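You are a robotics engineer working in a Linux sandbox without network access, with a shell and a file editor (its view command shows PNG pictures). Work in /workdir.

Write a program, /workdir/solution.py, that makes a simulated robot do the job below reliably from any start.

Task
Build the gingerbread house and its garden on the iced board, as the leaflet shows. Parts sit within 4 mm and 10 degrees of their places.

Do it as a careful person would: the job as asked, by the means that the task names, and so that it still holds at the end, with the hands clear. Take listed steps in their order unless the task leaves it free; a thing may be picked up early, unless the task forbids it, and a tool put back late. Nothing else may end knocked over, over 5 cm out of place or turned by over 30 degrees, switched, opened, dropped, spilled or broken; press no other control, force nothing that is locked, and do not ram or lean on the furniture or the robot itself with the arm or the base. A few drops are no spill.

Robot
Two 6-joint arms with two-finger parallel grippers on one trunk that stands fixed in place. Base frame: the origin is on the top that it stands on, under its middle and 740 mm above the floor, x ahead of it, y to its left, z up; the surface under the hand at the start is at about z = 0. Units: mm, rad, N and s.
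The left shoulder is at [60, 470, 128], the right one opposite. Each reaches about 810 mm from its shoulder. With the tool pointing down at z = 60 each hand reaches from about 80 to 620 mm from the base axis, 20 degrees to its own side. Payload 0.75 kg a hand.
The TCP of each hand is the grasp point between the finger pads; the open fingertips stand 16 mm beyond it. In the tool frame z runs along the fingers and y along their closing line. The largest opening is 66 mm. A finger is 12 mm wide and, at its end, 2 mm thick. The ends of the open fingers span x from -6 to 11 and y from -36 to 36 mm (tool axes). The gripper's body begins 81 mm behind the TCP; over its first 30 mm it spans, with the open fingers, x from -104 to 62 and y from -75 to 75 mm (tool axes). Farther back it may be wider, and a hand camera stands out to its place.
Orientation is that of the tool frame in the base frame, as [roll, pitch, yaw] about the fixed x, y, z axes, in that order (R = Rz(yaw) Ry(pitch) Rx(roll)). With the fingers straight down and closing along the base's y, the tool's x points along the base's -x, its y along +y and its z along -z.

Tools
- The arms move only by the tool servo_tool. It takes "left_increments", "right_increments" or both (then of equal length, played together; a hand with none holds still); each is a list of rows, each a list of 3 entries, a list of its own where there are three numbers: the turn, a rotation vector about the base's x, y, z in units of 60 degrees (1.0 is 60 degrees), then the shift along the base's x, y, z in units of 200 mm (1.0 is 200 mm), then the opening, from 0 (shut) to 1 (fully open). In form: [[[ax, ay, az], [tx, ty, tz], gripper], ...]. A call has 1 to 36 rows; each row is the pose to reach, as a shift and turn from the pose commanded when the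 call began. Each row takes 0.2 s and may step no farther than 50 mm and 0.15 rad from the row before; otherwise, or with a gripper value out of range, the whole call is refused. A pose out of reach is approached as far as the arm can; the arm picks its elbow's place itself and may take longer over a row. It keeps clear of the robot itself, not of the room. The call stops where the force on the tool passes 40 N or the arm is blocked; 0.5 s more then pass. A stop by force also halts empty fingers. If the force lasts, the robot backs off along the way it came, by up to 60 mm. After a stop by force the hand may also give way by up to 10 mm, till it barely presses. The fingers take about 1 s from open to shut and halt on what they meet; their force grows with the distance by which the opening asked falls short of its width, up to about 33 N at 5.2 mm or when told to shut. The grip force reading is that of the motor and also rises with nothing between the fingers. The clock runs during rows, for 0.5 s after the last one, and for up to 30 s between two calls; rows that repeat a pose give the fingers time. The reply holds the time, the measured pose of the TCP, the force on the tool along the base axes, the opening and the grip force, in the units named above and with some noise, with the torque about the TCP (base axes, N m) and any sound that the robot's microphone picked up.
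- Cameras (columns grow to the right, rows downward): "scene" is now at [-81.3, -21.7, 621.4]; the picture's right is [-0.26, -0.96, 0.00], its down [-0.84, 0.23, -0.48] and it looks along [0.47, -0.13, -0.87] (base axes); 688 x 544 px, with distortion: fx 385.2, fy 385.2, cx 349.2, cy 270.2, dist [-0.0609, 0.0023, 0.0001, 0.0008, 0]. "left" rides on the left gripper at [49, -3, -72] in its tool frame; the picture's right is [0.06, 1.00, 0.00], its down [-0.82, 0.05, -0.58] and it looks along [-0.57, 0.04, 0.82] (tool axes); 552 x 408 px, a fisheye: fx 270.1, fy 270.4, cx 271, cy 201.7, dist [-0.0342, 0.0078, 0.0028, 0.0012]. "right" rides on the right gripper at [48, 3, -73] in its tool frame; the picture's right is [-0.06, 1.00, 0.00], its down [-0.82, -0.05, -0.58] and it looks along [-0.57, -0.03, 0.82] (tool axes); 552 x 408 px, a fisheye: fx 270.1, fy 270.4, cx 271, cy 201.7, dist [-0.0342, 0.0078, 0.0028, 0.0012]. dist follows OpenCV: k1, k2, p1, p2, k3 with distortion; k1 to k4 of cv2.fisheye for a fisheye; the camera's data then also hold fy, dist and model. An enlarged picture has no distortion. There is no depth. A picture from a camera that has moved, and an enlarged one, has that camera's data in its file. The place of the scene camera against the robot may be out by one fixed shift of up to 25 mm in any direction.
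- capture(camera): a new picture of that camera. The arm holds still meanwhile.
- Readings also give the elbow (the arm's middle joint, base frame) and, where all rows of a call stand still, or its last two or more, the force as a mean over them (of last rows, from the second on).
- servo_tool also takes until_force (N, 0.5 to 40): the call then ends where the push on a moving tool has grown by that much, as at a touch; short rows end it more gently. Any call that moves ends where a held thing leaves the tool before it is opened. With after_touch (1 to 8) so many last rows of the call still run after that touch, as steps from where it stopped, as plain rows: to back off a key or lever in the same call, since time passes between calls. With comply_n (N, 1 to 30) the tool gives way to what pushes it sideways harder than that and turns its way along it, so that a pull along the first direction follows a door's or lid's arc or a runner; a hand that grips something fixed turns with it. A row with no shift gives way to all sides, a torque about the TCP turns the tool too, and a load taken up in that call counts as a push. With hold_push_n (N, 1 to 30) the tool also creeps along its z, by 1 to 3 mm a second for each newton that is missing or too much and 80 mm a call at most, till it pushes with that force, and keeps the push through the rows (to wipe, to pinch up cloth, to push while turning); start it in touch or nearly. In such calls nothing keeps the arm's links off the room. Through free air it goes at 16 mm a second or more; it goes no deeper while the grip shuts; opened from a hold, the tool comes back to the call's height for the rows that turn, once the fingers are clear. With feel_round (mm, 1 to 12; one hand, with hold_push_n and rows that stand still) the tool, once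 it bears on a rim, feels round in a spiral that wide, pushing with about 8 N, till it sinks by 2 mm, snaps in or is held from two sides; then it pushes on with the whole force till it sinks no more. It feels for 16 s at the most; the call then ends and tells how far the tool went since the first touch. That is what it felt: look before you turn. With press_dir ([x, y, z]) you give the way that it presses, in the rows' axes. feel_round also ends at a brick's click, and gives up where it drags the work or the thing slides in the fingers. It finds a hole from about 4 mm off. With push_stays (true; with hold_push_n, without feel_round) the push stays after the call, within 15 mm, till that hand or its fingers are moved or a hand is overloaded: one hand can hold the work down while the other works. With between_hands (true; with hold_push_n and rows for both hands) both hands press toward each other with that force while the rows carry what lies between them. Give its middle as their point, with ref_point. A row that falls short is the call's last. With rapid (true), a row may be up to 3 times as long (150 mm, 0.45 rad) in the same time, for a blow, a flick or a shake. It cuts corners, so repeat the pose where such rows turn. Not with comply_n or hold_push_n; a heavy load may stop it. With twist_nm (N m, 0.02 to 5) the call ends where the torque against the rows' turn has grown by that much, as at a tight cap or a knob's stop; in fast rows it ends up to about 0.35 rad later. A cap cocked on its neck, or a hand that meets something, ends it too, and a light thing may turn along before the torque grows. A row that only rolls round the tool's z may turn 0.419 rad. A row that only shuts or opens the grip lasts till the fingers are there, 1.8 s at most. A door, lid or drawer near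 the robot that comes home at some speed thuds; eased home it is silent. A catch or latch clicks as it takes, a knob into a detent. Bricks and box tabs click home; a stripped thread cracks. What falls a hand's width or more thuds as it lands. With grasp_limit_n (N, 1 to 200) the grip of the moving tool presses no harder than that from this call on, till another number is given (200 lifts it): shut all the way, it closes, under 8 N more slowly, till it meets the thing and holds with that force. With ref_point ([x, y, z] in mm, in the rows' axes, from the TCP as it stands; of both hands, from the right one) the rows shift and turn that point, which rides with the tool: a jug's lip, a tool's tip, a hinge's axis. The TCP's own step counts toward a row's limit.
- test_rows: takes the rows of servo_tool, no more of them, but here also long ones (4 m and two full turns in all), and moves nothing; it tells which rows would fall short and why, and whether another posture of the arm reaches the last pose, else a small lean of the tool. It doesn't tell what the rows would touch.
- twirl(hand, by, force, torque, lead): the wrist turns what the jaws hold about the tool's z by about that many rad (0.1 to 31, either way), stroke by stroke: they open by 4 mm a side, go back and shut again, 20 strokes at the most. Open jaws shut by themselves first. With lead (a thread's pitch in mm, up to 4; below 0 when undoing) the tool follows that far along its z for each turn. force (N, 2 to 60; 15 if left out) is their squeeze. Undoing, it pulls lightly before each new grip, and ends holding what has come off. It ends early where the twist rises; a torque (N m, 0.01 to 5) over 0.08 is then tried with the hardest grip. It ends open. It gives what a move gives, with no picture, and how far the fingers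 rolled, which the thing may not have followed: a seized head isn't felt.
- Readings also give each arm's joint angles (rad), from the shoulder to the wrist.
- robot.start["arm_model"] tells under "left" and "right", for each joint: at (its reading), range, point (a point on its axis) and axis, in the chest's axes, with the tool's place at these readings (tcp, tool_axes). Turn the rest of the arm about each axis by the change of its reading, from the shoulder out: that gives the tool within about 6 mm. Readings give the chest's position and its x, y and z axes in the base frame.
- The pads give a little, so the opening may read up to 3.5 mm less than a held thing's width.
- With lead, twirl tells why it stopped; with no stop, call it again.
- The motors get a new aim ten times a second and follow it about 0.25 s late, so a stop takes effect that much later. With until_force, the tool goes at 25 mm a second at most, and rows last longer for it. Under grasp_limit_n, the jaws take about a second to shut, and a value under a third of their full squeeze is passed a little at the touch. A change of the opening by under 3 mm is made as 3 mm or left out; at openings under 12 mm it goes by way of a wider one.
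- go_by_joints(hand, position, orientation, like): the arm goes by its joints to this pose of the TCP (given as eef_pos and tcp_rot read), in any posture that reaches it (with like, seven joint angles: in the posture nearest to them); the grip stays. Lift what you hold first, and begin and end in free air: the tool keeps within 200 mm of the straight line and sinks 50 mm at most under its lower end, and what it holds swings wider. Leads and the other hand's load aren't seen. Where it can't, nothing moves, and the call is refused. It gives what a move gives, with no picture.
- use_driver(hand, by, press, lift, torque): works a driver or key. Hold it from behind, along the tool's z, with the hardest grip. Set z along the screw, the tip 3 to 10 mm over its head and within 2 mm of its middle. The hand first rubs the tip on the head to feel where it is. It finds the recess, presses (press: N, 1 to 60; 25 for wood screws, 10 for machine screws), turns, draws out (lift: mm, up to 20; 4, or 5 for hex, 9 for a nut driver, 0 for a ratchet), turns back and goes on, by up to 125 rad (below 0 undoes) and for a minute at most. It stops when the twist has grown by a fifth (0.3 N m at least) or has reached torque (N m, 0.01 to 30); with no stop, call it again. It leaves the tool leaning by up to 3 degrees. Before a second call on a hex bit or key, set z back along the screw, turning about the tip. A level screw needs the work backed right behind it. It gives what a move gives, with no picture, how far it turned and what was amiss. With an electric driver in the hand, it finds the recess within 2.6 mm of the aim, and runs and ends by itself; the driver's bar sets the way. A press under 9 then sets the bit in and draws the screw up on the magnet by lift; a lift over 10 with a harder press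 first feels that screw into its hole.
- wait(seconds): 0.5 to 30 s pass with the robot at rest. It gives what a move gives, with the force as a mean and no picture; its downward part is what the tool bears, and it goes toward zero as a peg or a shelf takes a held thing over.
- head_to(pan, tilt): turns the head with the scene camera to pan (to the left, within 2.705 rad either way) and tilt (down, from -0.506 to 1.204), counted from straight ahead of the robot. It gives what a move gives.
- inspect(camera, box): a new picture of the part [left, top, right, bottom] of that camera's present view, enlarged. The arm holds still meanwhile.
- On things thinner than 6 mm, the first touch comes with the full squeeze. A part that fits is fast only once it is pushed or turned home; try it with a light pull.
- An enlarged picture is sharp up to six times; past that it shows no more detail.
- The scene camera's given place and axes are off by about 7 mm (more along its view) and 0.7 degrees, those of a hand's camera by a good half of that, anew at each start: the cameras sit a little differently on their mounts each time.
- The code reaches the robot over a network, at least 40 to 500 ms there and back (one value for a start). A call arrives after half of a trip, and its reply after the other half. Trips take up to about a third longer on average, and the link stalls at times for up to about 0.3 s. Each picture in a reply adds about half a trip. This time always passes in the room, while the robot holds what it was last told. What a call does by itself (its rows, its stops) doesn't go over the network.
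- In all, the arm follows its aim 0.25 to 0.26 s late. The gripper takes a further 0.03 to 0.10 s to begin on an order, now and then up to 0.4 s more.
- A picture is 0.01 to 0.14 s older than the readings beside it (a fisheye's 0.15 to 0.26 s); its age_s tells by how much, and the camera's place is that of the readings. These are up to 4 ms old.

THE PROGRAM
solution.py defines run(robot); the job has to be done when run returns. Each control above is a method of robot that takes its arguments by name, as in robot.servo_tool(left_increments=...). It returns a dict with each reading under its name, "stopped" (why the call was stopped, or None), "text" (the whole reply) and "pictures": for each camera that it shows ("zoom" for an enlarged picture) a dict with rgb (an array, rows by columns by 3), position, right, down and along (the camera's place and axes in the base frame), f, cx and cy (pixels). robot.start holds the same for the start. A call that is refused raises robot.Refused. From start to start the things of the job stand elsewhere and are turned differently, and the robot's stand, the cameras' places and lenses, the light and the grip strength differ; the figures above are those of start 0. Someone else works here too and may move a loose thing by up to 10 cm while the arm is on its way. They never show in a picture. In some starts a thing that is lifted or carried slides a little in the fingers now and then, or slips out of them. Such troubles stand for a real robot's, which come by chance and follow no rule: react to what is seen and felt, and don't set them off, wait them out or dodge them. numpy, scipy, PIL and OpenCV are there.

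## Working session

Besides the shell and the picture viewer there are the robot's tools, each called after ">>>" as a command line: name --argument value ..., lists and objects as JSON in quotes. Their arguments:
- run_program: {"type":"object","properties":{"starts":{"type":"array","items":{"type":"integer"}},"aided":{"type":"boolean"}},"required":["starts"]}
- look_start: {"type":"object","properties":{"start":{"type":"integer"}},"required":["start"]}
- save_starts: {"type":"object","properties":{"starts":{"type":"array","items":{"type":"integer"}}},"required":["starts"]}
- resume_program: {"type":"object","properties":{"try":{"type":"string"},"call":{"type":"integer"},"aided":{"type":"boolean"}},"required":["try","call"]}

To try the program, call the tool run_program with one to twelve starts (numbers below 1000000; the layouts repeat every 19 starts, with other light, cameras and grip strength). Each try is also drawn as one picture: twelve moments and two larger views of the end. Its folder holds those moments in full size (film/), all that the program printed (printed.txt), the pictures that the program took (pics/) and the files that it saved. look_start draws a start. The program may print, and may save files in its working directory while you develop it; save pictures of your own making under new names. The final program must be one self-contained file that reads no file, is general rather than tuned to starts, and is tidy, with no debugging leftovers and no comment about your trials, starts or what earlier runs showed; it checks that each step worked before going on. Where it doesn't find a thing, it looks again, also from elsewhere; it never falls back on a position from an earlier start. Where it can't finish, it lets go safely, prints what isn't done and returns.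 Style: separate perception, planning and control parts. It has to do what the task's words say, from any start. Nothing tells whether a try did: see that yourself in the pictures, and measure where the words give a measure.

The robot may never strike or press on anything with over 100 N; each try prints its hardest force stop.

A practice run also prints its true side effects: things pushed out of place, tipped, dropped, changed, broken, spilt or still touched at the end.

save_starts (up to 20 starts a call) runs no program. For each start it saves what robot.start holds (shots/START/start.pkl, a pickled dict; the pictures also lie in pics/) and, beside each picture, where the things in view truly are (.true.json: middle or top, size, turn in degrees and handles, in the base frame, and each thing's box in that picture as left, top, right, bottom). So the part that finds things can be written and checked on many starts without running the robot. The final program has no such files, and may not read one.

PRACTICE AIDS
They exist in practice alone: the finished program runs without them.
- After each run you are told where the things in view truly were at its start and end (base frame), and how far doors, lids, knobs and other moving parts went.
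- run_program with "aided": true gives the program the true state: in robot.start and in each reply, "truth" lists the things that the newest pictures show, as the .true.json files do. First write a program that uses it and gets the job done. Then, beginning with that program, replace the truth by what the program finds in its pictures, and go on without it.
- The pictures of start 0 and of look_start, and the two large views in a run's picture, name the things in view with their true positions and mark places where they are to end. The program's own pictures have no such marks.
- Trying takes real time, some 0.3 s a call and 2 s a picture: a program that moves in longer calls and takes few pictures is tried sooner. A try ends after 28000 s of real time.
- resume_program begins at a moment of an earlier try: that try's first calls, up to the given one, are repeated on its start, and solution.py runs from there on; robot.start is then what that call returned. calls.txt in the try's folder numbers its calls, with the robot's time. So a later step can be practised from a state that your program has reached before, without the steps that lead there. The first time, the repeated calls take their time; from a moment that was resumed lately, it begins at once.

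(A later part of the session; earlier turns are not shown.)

>>> run_program --starts '[4,0,7,1]' --aided true

```text
start 4: the program ran to its end; ended at 344 s after 198 calls; force stops 0; side effects: ginger roof0 broken; ginger roof1 broken; ginger roof0 is still touched; picture: runs/014_start4/film.png
truly, at the start (base frame, mm): iced cake board middle [358.0, -37.0, 11.0], turned -89.0 degrees; window gable middle [490.0, 249.0, 62.0], turned -76.0 degrees; door gable middle [449.0, 239.0, 62.0], turned -76.0 degrees; gingerbread wall middle [367.0, 218.0, 40.0], turned -76.0 degrees; gingerbread wall middle [408.0, 229.0, 40.0], turned -76.0 degrees; gingerbread roof middle [128.0, 112.0, 10.0], turned -178.0 degrees; gingerbread roof middle [136.0, 300.0, 10.0], turned 150.0 degrees; gingerbread chimney middle [295.0, 199.0, 20.0], turned -1.0 degrees; gingerbread tree middle [460.0, -235.0, 50.0], turned -90.0 degrees; gingerbread tree middle [502.0, -235.0, 50.0], turned -90.0 degrees; gingerbread man middle [418.0, -235.0, 44.0], turned -90.0 degrees; sugar snowman middle [152.0, -325.0, 24.0], turned 146.0 degrees; gingerbread fence middle [334.0, -235.0, 29.0], turned -90.0 degrees; gingerbread fence middle [376.0, -235.0, 29.0], turned -90.0 degrees; red gumdrop middle [389.0, -391.0, 9.0], turned -17.0 degrees; red gumdrop middle [426.0, -330.0, 9.0], turned 17.0 degrees
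truly, at the end (base frame, mm): iced cake board middle [358.0, -37.0, 11.0], turned -89.0 degrees; window gable middle [451.0, -36.0, 66.0], turned -89.0 degrees; door gable middle [364.0, -38.0, 66.0], turned -89.0 degrees; gingerbread wall middle [407.0, 7.0, 44.0], turned 0.0 degrees; gingerbread wall middle [408.0, -80.0, 44.0], turned 1.0 degrees; gingerbread roof middle [286.0, 476.0, 254.0], turned 180.0 degrees; gingerbread roof middle [288.0, 538.0, 11.0], turned -180.0 degrees; gingerbread chimney middle [295.0, 199.0, 20.0], turned -1.0 degrees; gingerbread tree middle [460.0, -235.0, 50.0], turned -90.0 degrees; gingerbread tree middle [502.0, -235.0, 50.0], turned -90.0 degrees; gingerbread man middle [418.0, -235.0, 44.0], turned -90.0 degrees; sugar snowman middle [152.0, -325.0, 24.0], turned 146.0 degrees; gingerbread fence middle [334.0, -235.0, 29.0], turned -90.0 degrees; gingerbread fence middle [376.0, -235.0, 29.0], turned -90.0 degrees; red gumdrop middle [389.0, -391.0, 9.0], turned -17.0 degrees; red gumdrop middle [426.0, -330.0, 9.0], turned 17.0 degrees
left wall: the wall didn't stay
right wall: the wall didn't stay
left roof: the roof slipped out
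left roof: the roof slipped out
left roof: no roof is to be seen
left roof: no roof is to be seen
left roof: no roof is to be seen
left roof: no roof is to be seen
left roof: no roof is to be seen
Not done: left roof, right roof, chimney, left tree, right tree, snowman, man, left red gumdrop, right red gumdrop, left yellow gumdrop, right yellow gumdrop, left green gumdrop, right green gumdrop, left fence, right fence
real 554 s, robot calls 507 s, cpu 48 s

start 0: the program ran to its end; ended at 340 s after 181 calls; force stops 0; side effects: ginger side1 is still touched; picture: runs/014_start0/film.png
truly, at the start (base frame, mm): iced cake board middle [342.0, -131.0, 11.0], turned 87.0 degrees; window gable middle [492.0, 106.0, 62.0], turned -94.0 degrees; door gable middle [450.0, 109.0, 62.0], turned -94.0 degrees; gingerbread wall middle [366.0, 115.0, 40.0], turned -94.0 degrees; gingerbread wall middle [408.0, 112.0, 40.0], turned -94.0 degrees; gingerbread roof middle [263.0, 96.0, 10.0], turned -104.0 degrees; gingerbread roof middle [193.0, 260.0, 10.0], turned -89.0 degrees; gingerbread chimney middle [97.0, 31.0, 20.0], turned 159.0 degrees; gingerbread tree middle [432.0, -332.0, 50.0], turned -95.0 degrees; gingerbread tree middle [474.0, -335.0, 50.0], turned -95.0 degrees; gingerbread man middle [390.0, -328.0, 44.0], turned -95.0 degrees; sugar snowman middle [138.0, -251.0, 24.0], turned -139.0 degrees; gingerbread fence middle [307.0, -321.0, 29.0], turned -95.0 degrees; gingerbread fence middle [349.0, -325.0, 29.0], turned -95.0 degrees; red gumdrop middle [212.0, -531.0, 9.0], turned -11.0 degrees; red gumdrop middle [179.0, -83.0, 9.0], turned -99.0 degrees
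truly, at the end (base frame, mm): iced cake board middle [342.0, -131.0, 11.0], turned 87.0 degrees; window gable middle [249.0, -127.0, 66.0], turned -92.0 degrees; door gable middle [450.0, 109.0, 62.0], turned -94.0 degrees; gingerbread wall middle [290.0, -171.0, 44.0], turned -2.0 degrees; gingerbread wall middle [273.0, -475.0, 239.0], turned -3.0 degrees; gingerbread roof middle [263.0, 96.0, 10.0], turned -104.0 degrees; gingerbread roof middle [193.0, 260.0, 10.0], turned -89.0 degrees; gingerbread chimney middle [97.0, 31.0, 20.0], turned 159.0 degrees; gingerbread tree middle [432.0, -332.0, 50.0], turned -95.0 degrees; gingerbread tree middle [474.0, -335.0, 50.0], turned -95.0 degrees; gingerbread man middle [390.0, -328.0, 44.0], turned -95.0 degrees; sugar snowman middle [138.0, -251.0, 24.0], turned -139.0 degrees; gingerbread fence middle [307.0, -321.0, 29.0], turned -95.0 degrees; gingerbread fence middle [349.0, -325.0, 29.0], turned -95.0 degrees; red gumdrop middle [212.0, -531.0, 9.0], turned -11.0 degrees; red gumdrop middle [179.0, -83.0, 9.0], turned -99.0 degrees
left wall: the wall isn't seen in the fingers
left wall: the wall isn't seen in the fingers
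right wall: the wall isn't seen in the fingers
right wall: the wall isn't seen in the fingers
right wall: the wall isn't seen in the fingers
right wall: the wall isn't seen in the fingers
right wall: the wall isn't seen in the fingers
right wall: the wall isn't seen in the fingers
right wall: the wall isn't seen in the fingers
Not done: right wall, door gable, left roof, right roof, chimney, left tree, right tree, snowman, man, left red gumdrop, right red gumdrop, left yellow gumdrop, right yellow gumdrop, left green gumdrop, right green gumdrop, left fence, right fence
real 544 s, robot calls 501 s, cpu 44 s

start 7: the program crashed; ended at 229 s after 122 calls; force stops 0; side effects: none; picture: runs/014_start7/film.png
truly, at the start (base frame, mm): iced cake board middle [369.0, 20.0, 11.0], turned -93.0 degrees; window gable middle [414.0, 292.0, 62.0], turned -73.0 degrees; door gable middle [373.0, 281.0, 62.0], turned -73.0 degrees; gingerbread wall middle [293.0, 257.0, 40.0], turned -73.0 degrees; gingerbread wall middle [333.0, 269.0, 40.0], turned -73.0 degrees; gingerbread roof middle [130.0, 97.0, 10.0], turned -4.0 degrees; gingerbread roof middle [76.0, 247.0, 10.0], turned -31.0 degrees; gingerbread chimney middle [266.0, 457.0, 20.0], turned 19.0 degrees; gingerbread tree middle [406.0, -216.0, 50.0], turned -95.0 degrees; gingerbread tree middle [448.0, -220.0, 50.0], turned -95.0 degrees; gingerbread man middle [364.0, -213.0, 44.0], turned -95.0 degrees; sugar snowman middle [114.0, -42.0, 24.0], turned -115.0 degrees; gingerbread fence middle [281.0, -206.0, 29.0], turned -95.0 degrees; gingerbread fence middle [323.0, -209.0, 29.0], turned -95.0 degrees; red gumdrop middle [217.0, -131.0, 9.0], turned 85.0 degrees; red gumdrop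 middle [331.0, -337.0, 9.0], turned -45.0 degrees
truly, at the end (base frame, mm): iced cake board middle [369.0, 20.0, 11.0], turned -93.0 degrees; window gable middle [462.0, 15.0, 66.0], turned -94.0 degrees; door gable middle [373.0, 281.0, 62.0], turned -73.0 degrees; gingerbread wall middle [468.0, 263.0, 14.0], turned 115.0 degrees; gingerbread wall middle [333.0, 269.0, 40.0], turned -73.0 degrees; gingerbread roof middle [130.0, 97.0, 10.0], turned -4.0 degrees; gingerbread roof middle [76.0, 247.0, 10.0], turned -31.0 degrees; gingerbread chimney middle [266.0, 457.0, 20.0], turned 19.0 degrees; gingerbread tree middle [406.0, -216.0, 50.0], turned -95.0 degrees; gingerbread tree middle [448.0, -220.0, 50.0], turned -95.0 degrees; gingerbread man middle [364.0, -213.0, 44.0], turned -95.0 degrees; sugar snowman middle [114.0, -42.0, 24.0], turned -115.0 degrees; gingerbread fence middle [281.0, -206.0, 29.0], turned -95.0 degrees; gingerbread fence middle [323.0, -209.0, 29.0], turned -95.0 degrees; red gumdrop middle [217.0, -131.0, 9.0], turned 85.0 degrees; red gumdrop middle [331.0, -337.0, 9.0], turned -45.0 degrees
left wall: the wall isn't seen in the fingers
left wall: the wall isn't seen in the fingers
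left wall: the wall isn't seen in the fingers
left wall: the wall isn't seen in the fingers
real 372 s, robot calls 342 s, cpu 31 s
Traceback (most recent call last):
  File "solution.py", line 1967, in run
    else: DEV.get('run', _run)(R)
          ~~~~~~~~~~~~~~~~~~~~^^^
  File "solution.py", line 1884, in run
    missing = job.build()
  File "solution.py", line 1874, in build
    self.take_stock()
    ~~~~~~~~~~~~~~~^^
  File "solution.py", line 1677, in take_stock
    self.travel(arm, arm.home)
    ~~~~~~~~~~~^^^^^^^^^^^^^^^
  File "solution.py", line 1702, in travel
    arm.follow(legs[:None if descend else 2], STEADY if arm.cargo else BRISK)
    ~~~~~~~~~~^^^^^^^^^^^^^^^^^^^^^^^^^^^^^^^^^^^^^^^^^^^^^^^^^^^^^^^^^^^^^^^
  File "solution.py", line 1571, in follow
    self.send(commands[first:first + 36])
    ~~~~~~~~~^^^^^^^^^^^^^^^^^^^^^^^^^^^^
  File "solution.py", line 1544, in send
    raise Setback(f"the {self.side} arm was stopped: {reply['stopped'] or 'out of reach'}")
<run_path>.Setback: the left arm was stopped: stopped in row 11 (left hand): the held thing left the tool; the commanded pose is now the measured one

start 1: the program ran to its end; ended at 353 s after 161 calls; force stops 0; side effects: ginger side1 broken; ginger side1 is still touched; picture: runs/014_start1/film.png
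truly, at the start (base frame, mm): iced cake board middle [398.0, -47.0, 11.0], turned -90.0 degrees; window gable middle [483.0, 204.0, 62.0], turned -78.0 degrees; door gable middle [442.0, 195.0, 62.0], turned -78.0 degrees; gingerbread wall middle [360.0, 177.0, 40.0], turned -78.0 degrees; gingerbread wall middle [401.0, 186.0, 40.0], turned -78.0 degrees; gingerbread roof middle [191.0, -132.0, 10.0], turned 154.0 degrees; gingerbread roof middle [181.0, 314.0, 10.0], turned -61.0 degrees; gingerbread chimney middle [121.0, 200.0, 20.0], turned -14.0 degrees; gingerbread tree middle [433.0, -241.0, 50.0], turned -88.0 degrees; gingerbread tree middle [475.0, -240.0, 50.0], turned -88.0 degrees; gingerbread man middle [391.0, -243.0, 44.0], turned -88.0 degrees; sugar snowman middle [266.0, -324.0, 24.0], turned -36.0 degrees; gingerbread fence middle [307.0, -245.0, 29.0], turned -88.0 degrees; gingerbread fence middle [349.0, -244.0, 29.0], turned -88.0 degrees; red gumdrop middle [138.0, -349.0, 9.0], turned -56.0 degrees; red gumdrop middle [214.0, 50.0, 9.0], turned 180.0 degrees
truly, at the end (base frame, mm): iced cake board middle [398.0, -47.0, 11.0], turned -90.0 degrees; window gable middle [533.0, -47.0, 46.0], turned -90.0 degrees; door gable middle [442.0, 195.0, 62.0], turned -78.0 degrees; gingerbread wall middle [450.0, -4.0, 49.0], turned 0.0 degrees; gingerbread wall middle [293.0, -476.0, 252.0], turned -4.0 degrees; gingerbread roof middle [191.0, -132.0, 10.0], turned 154.0 degrees; gingerbread roof middle [181.0, 314.0, 10.0], turned -61.0 degrees; gingerbread chimney middle [121.0, 200.0, 20.0], turned -14.0 degrees; gingerbread tree middle [433.0, -241.0, 50.0], turned -88.0 degrees; gingerbread tree middle [475.0, -240.0, 50.0], turned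 -88.0 degrees; gingerbread man middle [391.0, -243.0, 44.0], turned -88.0 degrees; sugar snowman middle [266.0, -324.0, 24.0], turned -36.0 degrees; gingerbread fence middle [307.0, -245.0, 29.0], turned -88.0 degrees; gingerbread fence middle [349.0, -244.0, 29.0], turned -88.0 degrees; red gumdrop middle [138.0, -349.0, 9.0], turned -56.0 degrees; red gumdrop middle [214.0, 50.0, 9.0], turned 180.0 degrees
right wall: the wall isn't where it was
right wall: the wall isn't where it was
right wall: the wall isn't seen in the fingers
right wall: the wall isn't seen in the fingers
right wall: the wall isn't seen in the fingers
right wall: the wall isn't seen in the fingers
Not done: right wall, door gable, left roof, right roof, chimney, left tree, right tree, snowman, man, left red gumdrop, right red gumdrop, left yellow gumdrop, right yellow gumdrop, left green gumdrop, right green gumdrop, left fence, right fence
real 536 s, robot calls 501 s, cpu 35 s
```

```bash
cd /workdir && cat > lg.sh <<'E'
#!/bin/bash
# lg.sh run from to
awk -v a=${2:-0} -v b=${3:-99999} '{ if ($2 ~ /^c[0-9]+$/) c=substr($2,2)+0; if (c>=a && c<=b) print }' /workdir/runs/$1/log.txt | grep -v " calibrate \| learn \| align \|   seek " | sed -e 's/^ *[0-9]* c/c/' -e 's/  */ /g' -e 's/\[ /[/g' -e 's/ \]/]/g' | cut -c1-${4:-200}
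E
chmod +x lg.sh; ./lg.sh 014_start4 60 200
```

```text
c62 step window gable
c62 plan window gable left seat 0.27 [-3.9 0. 94.8 0. 2.6 0.] 35
c63 confirm window gable True [0.2 0.2 0.1 0.3 -0. -0.] #32 366/368
c65 locate window gable True [-3. -0.8 0.3 -0.4 -0. 0.] corr [0.9 -0.1 2.1 0.1 -0.1 -0.] #33 216/252 ERR [-4. -1.8 -0.3] tilt 0/0
c66 settle left [-0.2 0.4 0.1 0. 0.2 0.1]
c67 gripped window gable 4.90 6.80 [-0.3 0. 0.9 -0. -0.1 0.3]
c71 board [0.1 -0.2 -0. -0. 0. 0.] corr [-0. -0.6 0.7 0.1 -0.2 0.1] #34 624/683 | 514/858
c71 locate window gable True [2.7 0.7 -1.6 0.6 0.2 0.1] corr [0.3 -0.8 0.6 0. -0.3 0.1] #35 22/118 | 425/508 50/52 4/4 ERR [-0.9 0.4 0.1] tilt 1/0
c74 board [0. -0.2 -0. 0. -0. -0.] corr [0. -0.8 0.5 0.1 -0.2 0.] #36 592/692 | 499/728
c74 locate window gable True [0.1 0.1 -0. -0.1 -0. 0.1] corr [0.1 -0.9 0.4 0. -0.3 0.] #37 3/145 | 423/482 44/46 0/3 ERR [-0.3 0.5 0.4] tilt 0/1
c74 settle left [-0.9 -0.3 -1.7 -0.2 0.2 -0.2]
c75 lowered window gable [-0.2 0.4 -0.5 -0.2 0.1 0.1]
c76 lowered window gable [0.2 -0. 0.8 -0.1 -0.1 0.3]
c80 board [-0. 0. -0. -0. -0. -0.] corr [0.1 -1. 0.1 0.1 -0.1 0.] #38 508/555 | 523/717
c80 locate window gable True [0.2 -0.1 0.5 0.4 0. 0.] corr [0.3 -1.1 0.2 0. -0.2 0.1] #39 249/309 | 496/530 48/49 11/23 ERR [-0.3 0.1 -0.5] tilt 0/0
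c80 placed window gable [0.2 -0.1 0.5 0.4 0. 0.]
c82 step left wall
c82 plan left wall left seat 0.03 [0.7 0. 55.3 0. 3. 0.] 30
c83 confirm wall True [0. 0.2 0.1 0.5 0.1 -0.1] #40 153/160
c85 locate wall True [0.7 -0.7 0.1 -0.5 -0. 0.2] corr [0.2 0.1 0.4 -0. 0. 0.] #41 155/182 ERR [-0.4 -0.5 -0.9] tilt 0/0
c86 settle left [-0.2 0.1 -0.3 0. -0.1 0.1]
c87 gripped wall 4.80 6.80 [0.4 -0.1 1.5 0.1 0.1 0.1]
c91 board [-0. 0.2 0. -0.1 -0. -0.] corr [-0.2 -0.1 0.6 0.1 -0.2 -0.1] #42 574/608 | 620/638
c91 locate wall True [-0.8 0.4 0.5 0.5 0.1 0.5] corr [0.1 0.1 0.7 0.2 -0.3 -0.1] #43 34/108 | 52/64 6/6 1/1 ERR [-0.4 0.4 -0.8] tilt 0/0
c94 board [0. 0. -0. -0. -0. 0.] corr [0.3 -0.1 0.7 0.2 -0.1 0.] #44 484/583 | 567/631
c94 locate wall True [3.4 -0.2 -4.8 -0.3 -0.8 -0.4] corr [0.3 -0.1 0.7 0.2 -0.1 0.] #45 88/97 | 22/43 0/1 0/0 ERR [2.5 0.5 -4.6] tilt 1/1
c95 settle left [-0.8 -0.3 -1.8 -0.2 -0.2 -0.2]
c96 lowered wall [-1.3 1.1 -2.7 0.3 0.3 -0.]
c97 lowered wall [-0.7 0.8 0.6 0.3 0.2 -0.1]
c101 board [-0. 0.1 -0. -0. -0. -0.] corr [-0.2 -0. 0.3 0.2 -0.1 -0.] #46 510/609 | 585/673
c101 locate wall False [-1. 0.4 0. 0.2 -0.1 -0.] corr [-0.1 -0.1 0.3 0.2 -0.2 -0.] #47 57/140 | 28/65 4/6 2/2 ERR [2.3 0.6 -1.1] tilt 0/0
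 PRINT left wall: the wall didn't stay
c103 step right wall
c103 plan right wall left seat 1.26 [-32.7 -0. 50. 3. 0. 1.1] 30
c104 confirm wall True [0.1 0.1 0. 0.3 0. 0.1] #48 160/164
c106 locate wall True [0.4 0.3 0. 0.7 -0. -0.2] corr [-0.2 0.1 0.1 -0. -0. -0.] #49 94/118 ERR [0. -1. -0.9] tilt 1/0
c107 settle left [0.8 -0.3 -0. 0. -0. -0.1]
c108 gripped wall 4.90 6.80 [0.4 0.1 0.5 0. -0. -0.2]
c113 board [0. 0.1 0. 0. 0. -0.] corr [-0.3 -0.1 0.2 0. -0. -0.] #50 147/160 | 389/477
c113 locate wall True [-0.7 -0. -4.7 -0. 1.6 -0.] corr [-0.3 -0.1 0.2 0. -0. -0.] #51 74/95 | 0/0 0/0 0/0 ERR [0.8 1.4 -5.7] tilt 2/0
c116 board [0.1 -0. 0. -0. -0. 0.] corr [-0.4 -0.2 0.3 0. -0. -0.] #52 299/381 | 48/204
c116 locate wall True [-0.2 0. -0.3 0.1 0.1 -0.] corr [-0.4 -0.2 0.3 0. -0. -0.] #53 55/69 | 0/0 0/0 0/0 ERR [1.3 0.2 -5.2] tilt 0/2
c118 settle left [0.6 0.4 -3.5 -0. -0.1 0.4]
c119 lowered wall [0.2 0.3 1.2 0.1 -0. 0.1]
c120 lowered wall [-0.2 0.6 -1.1 0.1 0. -0.1]
c124 board [-0.1 0. -0. -0. -0. -0.] corr [-0. 0. -0.2 0.1 0. -0.] #54 417/460 | 59/271
c124 locate wall False [0.6 -0.4 0. -0.5 -0. -0.1] corr [-0. 0. -0.2 0.1 0. -0.] #55 45/120 | 0/0 0/0 0/0 ERR [1.4 0.2 -1.1] tilt 1/0
 PRINT right wall: the wall didn't stay
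c126 step door gable
c126 plan door gable left seat 0.12 [-1.6 0. 95.2 0. 2.8 0.] 40
c127 confirm door gable True [0.1 0.2 0.1 0.3 -0. 0.] #56 359/370
c129 locate door gable True [-0.9 -0.2 0. -0.3 -0.1 0.] corr [-0.1 0. 0.1 -0. 0. 0.] #57 124/128 ERR [-1.7 -1. -0.7] tilt 0/0
c130 settle left [-0.3 0.3 -0.3 -0.1 0.1 0.2]
c131 gripped door gable 4.90 6.80 [-0.2 0.1 0.7 0.2 -0.1 0.3]
c135 board [-0. 0. -0. -0. -0. -0.] corr [-0.2 -0.5 0.5 0.1 -0.1 -0.] #58 399/456 | 551/606
c135 locate door gable True [0.4 0.8 0.8 0.6 0.3 0.] corr [0.2 -1.1 0.7 -0.1 -0.2 -0.] #59 49/151 | 272/309 25/43 0/0 ERR [-0.2 -0.2 0.1] tilt 0/0
c138 board [0. -0.3 0.1 0. 0. 0.] corr [0.5 -0.7 0.8 0.1 -0.1 -0.] #60 316/398 | 382/467
c138 locate door gable True [0.1 -0.3 0. -0.2 -0. 0.] corr [0.7 -1. 1. -0. -0.2 -0.] #61 13/193 | 275/344 18/36 0/0 ERR [-0.7 0.7 0.3] tilt 0/1
c140 settle left [-0.8 1.3 -1.1 0.1 0.3 -0.1]
c141 lowered door gable [-0.3 1.4 1.2 0. -0. -0.1]
c142 lowered door gable [0.1 0.6 2. 0.1 -0.1 -0.]
c146 board [0. -0. 0. 0. 0. -0.] corr [0.1 -0.5 0. 0.1 -0.1 -0.] #62 330/442 | 435/551
c146 locate door gable True [0.5 0.6 0.3 0.3 -0. -0.1] corr [0.1 -0.5 -0. 0.1 -0.1 -0.] #63 190/208 | 313/358 29/52 0/0 ERR [-0.6 1. -0.5] tilt 0/0
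c146 placed door gable [0.5 0.6 0.3 0.3 -0. -0.1]
c148 step left roof
c148 plan left roof left seat 0.13 [-8. -0. 23.3 3.1 0. 0.7] 30
c149 confirm roof True [0. 0.1 0.1 0. 0. -0.] #64 877/902
c151 locate roof True [0.1 0.4 0. -0. -0. -0.1] corr [-0.3 0.2 0.9 0. -0. -0.] #65 120/136 ERR [0.7 1.9 0.2] tilt 0/0
c152 settle left [-0.5 -0.6 -1.1 -0.1 -0.2 0.1]
c153 gripped roof 14.30 18 [-0.3 -1.2 -0.5 0. -0. 0.1]
 PRINT left roof: the roof slipped out
c158 examine roof [421. -623.] 0.87 0.02 #66 14/882
c159 examine roof [288. -515.] 0.81 0.00 #67 0/889
c160 examine roof [441. -502.] 0.55 0.02 #68 18/880
c160 step left roof
c160 plan left roof left seat 0.13 [8. 0. 23.3 -0. -2.7 -0.] 30
c161 confirm roof True [-0.1 -0.1 0.1 0. 0. 0.] #69 879/919
c163 locate roof True [0.2 -0.4 0.1 0. -0. -0.1] corr [-0.4 0.2 1.1 0. 0. -0.] #70 578/619 ERR [-0.1 -1.7 0.2] tilt 0/0
c164 settle left [0.3 -0.4 0.1 0. -0.2 0.2]
c165 gripped roof 14.10 18 [0.4 -0.3 1.3 -0.1 0.1 0.2]
 PRINT left roof: the roof slipped out
c170 examine roof [421. -623.] 0.87 0.02 #71 15/882
c171 examine roof [288. -513.] 0.81 0.00 #72 0/890
c172 examine roof [323. 563.] 0.73 0.02 #73 14/889
c173 examine roof [441. -502.] 0.56 0.02 #74 14/878
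c173 step left roof
 PRINT left roof: no roof is to be seen
c175 examine roof [421. -623.] 0.87 0.02 #75 16/878
c176 examine roof [288. -515.] 0.81 0.00 #76 0/889
c177 examine roof [323. 563.] 0.73 0.02 #77 15/887
c178 examine roof [441. -502.] 0.56 0.02 #78 18/882
c178 step left roof
 PRINT left roof: no roof is to be seen
c180 examine roof [421. -623.] 0.87 0.02 #79 15/877
c181 examine roof [288. -513.] 0.81 0.00 #80 2/888
c182 examine roof [323. 563.] 0.73 0.02 #81 17/887
c183 examine roof [441. -502.] 0.56 0.01 #82 12/872
c183 step left roof
 PRINT left roof: no roof is to be seen
c185 examine roof [421. -623.] 0.87 0.01 #83 12/882
c186 examine roof [288. -515.] 0.81 0.00 #84 0/889
c187 examine roof [319. 565.] 0.73 0.02 #85 14/887
c188 examine roof [441. -502.] 0.56 0.02 #86 19/880
c188 step left roof
 PRINT left roof: no roof is to be seen
c190 examine roof [421. -623.] 0.87 0.02 #87 14/879
c191 examine roof [288. -513.] 0.81 0.00 #88 0/890
c192 examine roof [319. 565.] 0.73 0.02 #89 15/889
c193 examine roof [441. -502.] 0.56 0.03 #90 22/871
c193 step left roof
 PRINT left roof: no roof is to be seen
c195 examine roof [421. -623.] 0.87 0.02 #91 15/883
c196 examine roof [288. -515.] 0.81 0.00 #92 0/889
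c197 examine roof [319. 565.] 0.73 0.02 #93 14/882
c198 examine roof [441. -502.] 0.56 0.02 #94 18/882
 PRINT Not done: left roof, right roof, chimney, left tree, right tree, snowman, man, left red gumdrop, right red gumdrop, left yellow gumdrop, right yellow gumdrop, left green gumdrop, right green gu
 PRINT real 554 s, robot calls 507 s, cpu 48 s
```

View /workdir/runs/014_start4/film.png

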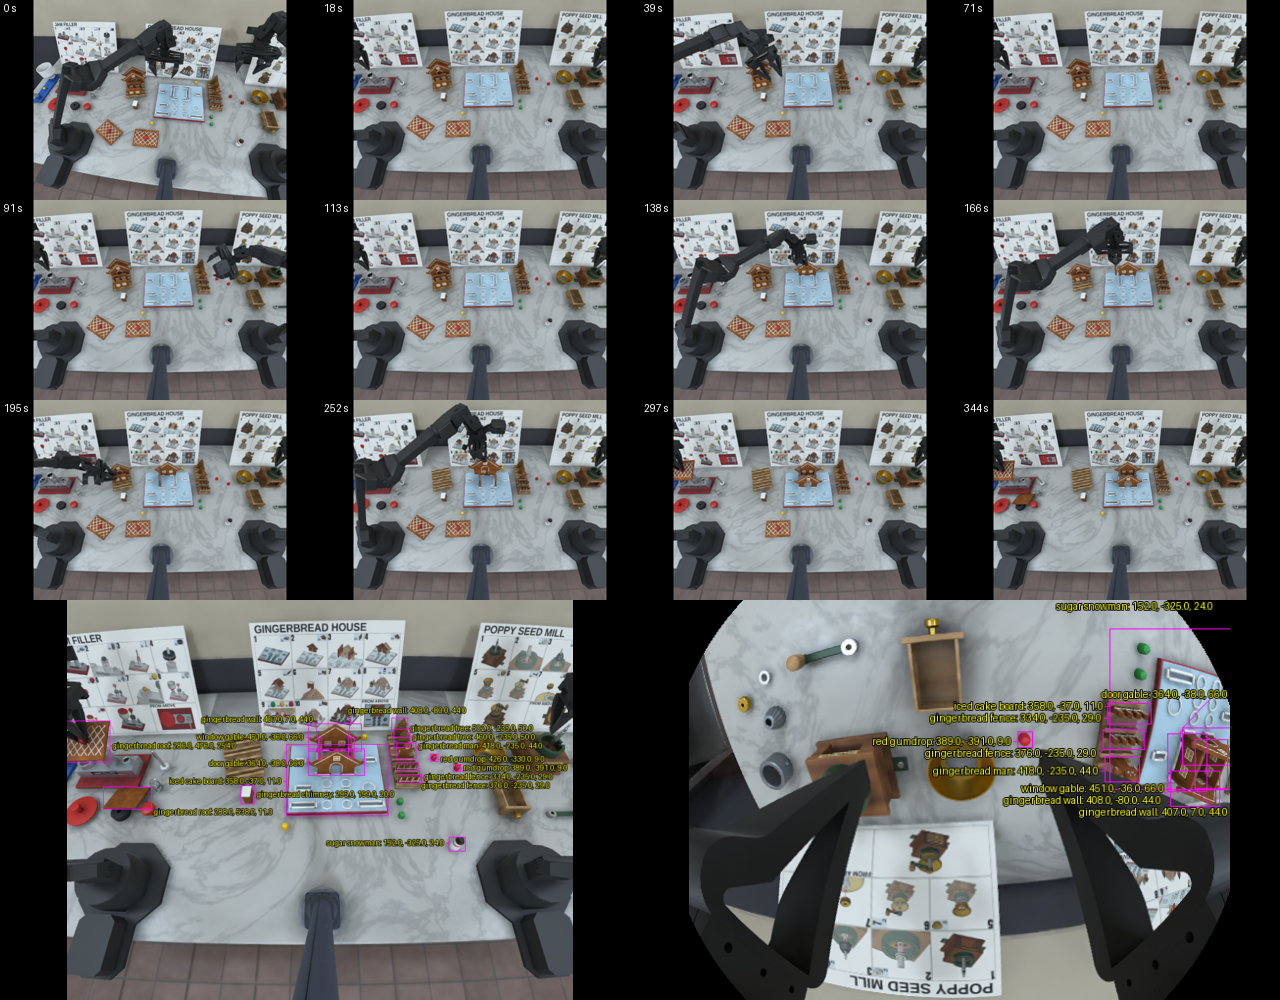

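```bash
cd /workdir && python - <<'E'
import cv2,numpy as np
ims=[]
for n in (37,43,45,47):
    im=cv2.imread(f'runs/014_start4/fits/{n:03d}.jpg')[:,:544]; ims.append(cv2.resize(im[:,150:400],None,fx=1.55,fy=1.55,interpolation=cv2.INTER_CUBIC))
cv2.imwrite('v/a.png',np.hstack(ims))
E
ls runs/014_start4/pics | sed -n 40,70p | tr '\n' ' '
```

```text
025_zoom.png 026_zoom.json 026_zoom.png 030_zoom.json 030_zoom.png 032_zoom.json 032_zoom.png 035_zoom.json 035_zoom.png 036_zoom.json 036_zoom.png 039_zoom.json 039_zoom.png 041_zoom.json 041_zoom.png 044_zoom.json 044_zoom.png 046_zoom.json 046_zoom.png 049_zoom.json 049_zoom.png 055_zoom.json 055_zoom.png 057_zoom.json 057_zoom.png 059_zoom.json 059_zoom.png 060_zoom.json 060_zoom.png 063_zoom.json 063_zoom.png 
```

View /workdir/v/a.png

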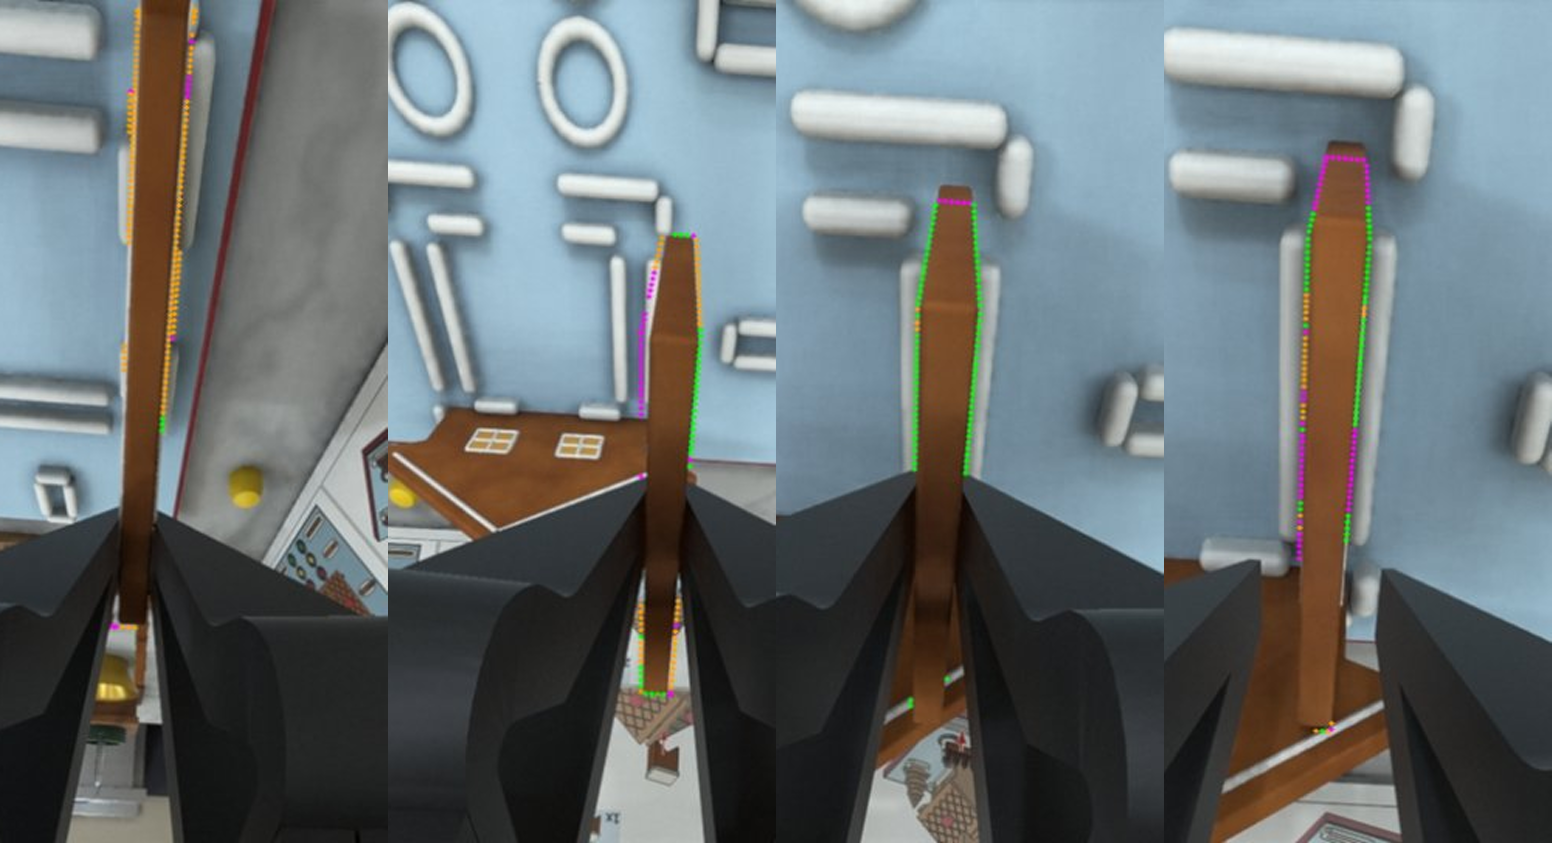

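```bash
cd /workdir && ./lg.sh 014_start1 80 130 170 | grep -v "^c[0-9]* board"; echo; ./lg.sh 014_start7 82 200 170 | grep -v "^c[0-9]* board" | head -30
```

```text
c81 locate window gable True [-0.7 -1. 1.3 0.7 0.2 0.3] corr [0.7 0.2 1.1 0.3 -0. -0.1] #39 106/203 | 346/468 43/48 34/42 ERR [-0.4 -0. 0.2] tilt 1/0
c81 placed window gable [-0.7 -1. 1.3 0.7 0.2 0.3]
c83 step left wall
c83 plan left wall left seat 0.12 [-7.3 -0. 53.2 3.1 0. 0.5] 30
c84 confirm wall True [-0. 0.3 0. 0.7 0.1 -0.] #40 134/140
c86 locate wall True [-0.2 -0. 0.1 0. 0. -0.] corr [-0.2 0. 0.5 -0. 0. -0.] #41 100/126 ERR [-1. -0. -1.] tilt 1/0
c87 settle left [-0.8 -0.1 0.3 0.2 0.2 -0.1]
c88 gripped wall 4.60 6.80 [-1.8 0.2 1. 0.1 -0.1 0.1]
c93 locate wall True [-5. 0. -4.6 0. 1.7 0.] corr [-0.5 -0.2 0.5 0.1 -0.1 -0.2] #43 66/115 | 0/0 0/0 0/0 ERR [-4.3 0.5 -6.1] tilt 2/0
c96 locate wall True [-0.9 0. -3.3 0. -1.4 -0.] corr [0.1 0. 0.5 0.1 -0. -0.] #45 91/97 | 0/0 0/0 0/0 ERR [-6.5 1. -8.1] tilt 1/2
c97 settle left [-0.4 0.6 -0.6 0. -0.1 -0.1]
c98 lowered wall [0. 0.4 -2.1 0.1 0.3 0.1]
c99 lowered wall [-0.3 -0.2 1.9 -0. 0.1 0.1]
c103 locate wall True [-2.6 -0.4 0. 0. -0.1 0.2] corr [0.1 0. 0.4 0.1 -0.1 -0.] #47 116/151 | 2/17 0/0 0/0 ERR [-4.5 0.1 -6.3] tilt 0/8
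c103 placed wall [-2.6 -0.4 0. 0. -0.1 0.2]
c105 step right wall
c105 plan right wall left seat 2.53 [-31.8 0. 51.1 0. 2.1 0.] 30
c106 confirm wall True [0. 0.2 0. 0.5 0.1 0.1] #48 141/146
c108 locate wall False [-0.4 0.4 0. -0.1 0. 0.3] corr [0.2 -0.2 0.2 0. -0. -0.] #49 94/242 ERR [-1. 0.4 -1.] tilt 0/0
 PRINT right wall: the wall isn't where it was
c110 step right wall
c110 plan right wall left seat 2.85 [-33.2 0. 49.3 0. 1.9 0.] 30
c111 confirm wall True [-0. 0. 0. 0.1 0. 0.] #50 144/146
c113 locate wall False [-0.5 -0.5 -0. -1.8 -0. 0.3] corr [-0.2 0.3 0.1 -0. -0. 0.1] #51 55/120 ERR [-1.2 0.3 -1.] tilt 1/0
 PRINT right wall: the wall isn't where it was
c115 step right wall
c115 plan right wall left hand 3.39 [-31.1 -0. 51.8 3. 0. 0.8] 30
c116 confirm wall True [-0. -0. 0. 0. 0. 0.] #52 143/146
c118 locate wall True [-0.3 -0.1 0.1 0.1 -0.1 -0.] corr [-0.4 0.1 0.7 -0. -0.1 -0.] #53 137/165 ERR [-1. -0.3 -0.8] tilt 1/0
c119 settle left [0.1 -0.6 -0.3 -0.2 -0.1 0.2]
c120 gripped wall 4.10 6.80 [-0.7 -1.4 1. 0.1 -0.1 -0.]
c124 locate wall True [-0.3 1.1 0.5 0.3 -0.2 0.] corr [0.2 0.7 0.6 0.2 -0.1 0.1] #54 90/171 | 213/251 17/26 56/64 ERR [-0.4 0. -0.3] tilt 1/0
c126 locate wall True [0.6 -0.2 -0.1 -0.7 -0.1 0.2] corr [0.2 -0.7 0.1 0.1 0. -0.] #55 74/130 ERR [-0.8 0.2 -0.3] tilt 0/0
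c127 settle right [-0.6 -1.3 0.9 0.1 -0.2 -0.1]
c128 gripped wall 2.60 6.80 [-1.4 -1.1 2. 0.1 -0.3 -0.1]

c84 locate window gable True [0.1 -0.1 0.2 0.5 0. -0.2] corr [0.2 0.1 1.1 0.1 -0.3 0.] #41 119/129 | 418/449 20/22 38/45 ERR [-0.2 -0. -0.8] tilt 0/0
c84 placed window gable [0.1 -0.1 0.2 0.5 0. -0.2]
c86 step left wall
c86 plan left wall left seat 0.00 [3. 0. 55. 0. 3.1 0.] 30
c87 confirm wall True [0. 0.1 0. 0.1 -0. -0.1] #42 140/143
c89 locate wall True [-0.2 0.1 0. 0.7 -0.1 0.4] corr [-0. -0. 0.2 0. 0. 0.] #43 121/153 ERR [0. -2.9 -0.9] tilt 1/0
c90 settle left [-1.1 -0.2 -0.8 -0.1 0.1 0.]
c91 gripped wall 4.80 6.80 [-0.8 0.5 0.3 -0.1 0.1 0.]
c95 locate wall True [-3.3 -1.1 -3.9 -1.1 -1.1 0.2] corr [-0.5 -0.5 0.5 0.2 -0.1 -0.1] #45 96/134 | 75/104 0/0 15/21 ERR [-4. -1.1 -4.8] tilt 2/0
c98 locate wall False [-0.3 0.4 0.1 0.4 0.4 0.] corr [-0.1 -0.2 -0.8 0. -0.1 -0.] #47 51/98 | 27/73 0/0 0/14 ERR [-4. -1.1 -2.8] tilt 1/2
 PRINT left wall: the wall isn't seen in the fingers
c101 agreement wall 0.87 0.94
c102 confirm wall True [1.2 -1.3 -0.2 2.5 0.5 -0.] #48 202/292
c102 step left wall
c102 plan left wall left seat 0.00 [6.6 3.7 58.6 -0. -3.1 0.] 30
c106 locate wall False [-0.2 1.9 -0.2 1.5 0.1 3.4] corr [0.3 -0.9 -0.4 0.4 -0.1 -0.3] #50 7/113 | 23/86 0/0 0/17 ERR [-2.7 -2.5 8.1] tilt 1/2
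 PRINT left wall: the wall isn't seen in the fingers
c109 step left wall
c109 plan left wall left seat 0.00 [6.6 3.7 58.6 -0. -3.1 0.] 30
c113 locate wall False [-0.2 1.9 -0.2 1.5 0.2 3.4] corr [0.3 -1. -0.1 0.4 -0. -0.2] #52 6/120 | 19/83 0/0 0/17 ERR [-4.1 -3. 7.5] tilt 1/1
 PRINT left wall: the wall isn't seen in the fingers
c116 step left wall
c116 plan left wall left seat 0.00 [6.6 3.7 58.6 -0. -3.1 0.] 30
c120 locate wall False [-0.2 1.5 -0.1 1.1 0.2 3.1] corr [0.1 -0.3 0.8 0.4 -0. -0.3] #54 5/115 | 17/79 0/0 18/18 ERR [-3.3 -3. 8.9] tilt 1/1
 PRINT left wall: the wall isn't seen in the fingers
c121 !! stopped in row 11 (left hand): the held thing left the tool; the commanded pose is now the measured one heard: thud / stopped in row 11 (left hand): the held thin
Traceback (most recent call last):
 File "solution.py", line 1967, in run
 else: DEV.get('run', _run)(R)
 ~~~~~~~~~~~~~~~~~~~~^^^
```

```bash
cd /workdir && echo "def run(robot): pass" > solution.py; ./lg.sh 014_start1 128 170 150 | grep -v "^c[0-9]* board" | head -12
```

```text
c128 gripped wall 2.60 6.80 [-1.4 -1.1 2. 0.1 -0.3 -0.1]
c133 step right wall
c133 plan right wall right seat 0.48 [10.4 0. 47.7 -0. -2.4 -0.] 30
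c137 locate wall False [0.5 -0.1 0.2 -0.6 0.1 -0.7] corr [-0.2 0. -0.1 -0.1 -0.1 0.] #57 9/89 | 0/0 0/0 0/0 ERR [0.2 0.4 -0.8] tilt 1/0
 PRINT right wall: the wall isn't seen in the fingers
c140 step right wall
c140 plan right wall right seat 0.48 [10.4 0. 47.7 -0. -2.4 -0.] 30
c144 locate wall False [-0.6 -0.2 -1.1 -0.7 -0.2 -0.6] corr [-0.1 0.2 0. -0. -0. -0.] #59 14/98 | 0/0 0/0 0/0 ERR [-1.7 1.3 -2.1] tilt 1/1
 PRINT right wall: the wall isn't seen in the fingers
c147 step right wall
c147 plan right wall right seat 0.48 [10.4 0. 47.7 -0. -2.4 -0.] 30
c151 locate wall False [0.2 -0.1 -0.2 -0.3 -0.1 -0.5] corr [-0.1 0.1 -0.1 -0. -0. -0.] #61 3/87 | 0/0 0/0 0/0 ERR [-0.6 0.3 -1.2] tilt 1/0
```

>>> resume_program --try "014_start1" --call 128

```text
start 1: the program ran to its end; ended at 254 s after 0 calls; force stops 0; side effects: ginger side1 broken; ginger side1 is still touched; picture: runs/015_start1/film.png
truly, at the start (base frame, mm): iced cake board middle [398.0, -47.0, 11.0], turned -90.0 degrees; window gable middle [483.0, 204.0, 62.0], turned -78.0 degrees; door gable middle [442.0, 195.0, 62.0], turned -78.0 degrees; gingerbread wall middle [360.0, 177.0, 40.0], turned -78.0 degrees; gingerbread wall middle [401.0, 186.0, 40.0], turned -78.0 degrees; gingerbread roof middle [191.0, -132.0, 10.0], turned 154.0 degrees; gingerbread roof middle [181.0, 314.0, 10.0], turned -61.0 degrees; gingerbread chimney middle [121.0, 200.0, 20.0], turned -14.0 degrees; gingerbread tree middle [433.0, -241.0, 50.0], turned -88.0 degrees; gingerbread tree middle [475.0, -240.0, 50.0], turned -88.0 degrees; gingerbread man middle [391.0, -243.0, 44.0], turned -88.0 degrees; sugar snowman middle [266.0, -324.0, 24.0], turned -36.0 degrees; gingerbread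 fence middle [307.0, -245.0, 29.0], turned -88.0 degrees; gingerbread fence middle [349.0, -244.0, 29.0], turned -88.0 degrees; red gumdrop middle [138.0, -349.0, 9.0], turned -56.0 degrees; red gumdrop middle [214.0, 50.0, 9.0], turned 180.0 degrees
truly, at the end (base frame, mm): iced cake board middle [398.0, -47.0, 11.0], turned -90.0 degrees; window gable middle [533.0, -47.0, 46.0], turned -90.0 degrees; door gable middle [442.0, 195.0, 62.0], turned -78.0 degrees; gingerbread wall middle [450.0, -4.0, 49.0], turned 0.0 degrees; gingerbread wall middle [286.0, -6.0, 220.0], turned -90.0 degrees; gingerbread roof middle [191.0, -132.0, 10.0], turned 154.0 degrees; gingerbread roof middle [181.0, 314.0, 10.0], turned -61.0 degrees; gingerbread chimney middle [121.0, 200.0, 20.0], turned -14.0 degrees; gingerbread tree middle [433.0, -241.0, 50.0], turned -88.0 degrees; gingerbread tree middle [475.0, -240.0, 50.0], turned -88.0 degrees; gingerbread man middle [391.0, -243.0, 44.0], turned -88.0 degrees; sugar snowman middle [266.0, -324.0, 24.0], turned -36.0 degrees; gingerbread fence middle [307.0, -245.0, 29.0], turned -88.0 degrees; gingerbread fence middle [349.0, -244.0, 29.0], turned -88.0 degrees; red gumdrop middle [138.0, -349.0, 9.0], turned -56.0 degrees; red gumdrop middle [214.0, 50.0, 9.0], turned 180.0 degrees
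```

>>> resume_program --try "014_start4" --call 153

```text
start 4: the program ran to its end; ended at 283 s after 0 calls; force stops 0; side effects: ginger roof1 broken; ginger roof1 is still touched; picture: runs/016_start4/film.png
truly, at the start (base frame, mm): iced cake board middle [358.0, -37.0, 11.0], turned -89.0 degrees; window gable middle [490.0, 249.0, 62.0], turned -76.0 degrees; door gable middle [449.0, 239.0, 62.0], turned -76.0 degrees; gingerbread wall middle [367.0, 218.0, 40.0], turned -76.0 degrees; gingerbread wall middle [408.0, 229.0, 40.0], turned -76.0 degrees; gingerbread roof middle [128.0, 112.0, 10.0], turned -178.0 degrees; gingerbread roof middle [136.0, 300.0, 10.0], turned 150.0 degrees; gingerbread chimney middle [295.0, 199.0, 20.0], turned -1.0 degrees; gingerbread tree middle [460.0, -235.0, 50.0], turned -90.0 degrees; gingerbread tree middle [502.0, -235.0, 50.0], turned -90.0 degrees; gingerbread man middle [418.0, -235.0, 44.0], turned -90.0 degrees; sugar snowman middle [152.0, -325.0, 24.0], turned 146.0 degrees; gingerbread fence middle [334.0, -235.0, 29.0], turned -90.0 degrees; gingerbread fence middle [376.0, -235.0, 29.0], turned -90.0 degrees; red gumdrop middle [389.0, -391.0, 9.0], turned -17.0 degrees; red gumdrop middle [426.0, -330.0, 9.0], turned 17.0 degrees
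truly, at the end (base frame, mm): iced cake board middle [358.0, -37.0, 11.0], turned -89.0 degrees; window gable middle [451.0, -36.0, 66.0], turned -89.0 degrees; door gable middle [364.0, -38.0, 66.0], turned -89.0 degrees; gingerbread wall middle [407.0, 7.0, 44.0], turned 0.0 degrees; gingerbread wall middle [408.0, -80.0, 44.0], turned 1.0 degrees; gingerbread roof middle [128.0, 112.0, 10.0], turned -178.0 degrees; gingerbread roof middle [136.0, 299.0, 10.0], turned 150.0 degrees; gingerbread chimney middle [295.0, 199.0, 20.0], turned -1.0 degrees; gingerbread tree middle [460.0, -235.0, 50.0], turned -90.0 degrees; gingerbread tree middle [502.0, -235.0, 50.0], turned -90.0 degrees; gingerbread man middle [418.0, -235.0, 44.0], turned -90.0 degrees; sugar snowman middle [152.0, -325.0, 24.0], turned 146.0 degrees; gingerbread fence middle [334.0, -235.0, 29.0], turned -90.0 degrees; gingerbread fence middle [376.0, -235.0, 29.0], turned -90.0 degrees; red gumdrop middle [389.0, -391.0, 9.0], turned -17.0 degrees; red gumdrop middle [426.0, -330.0, 9.0], turned 17.0 degrees
```

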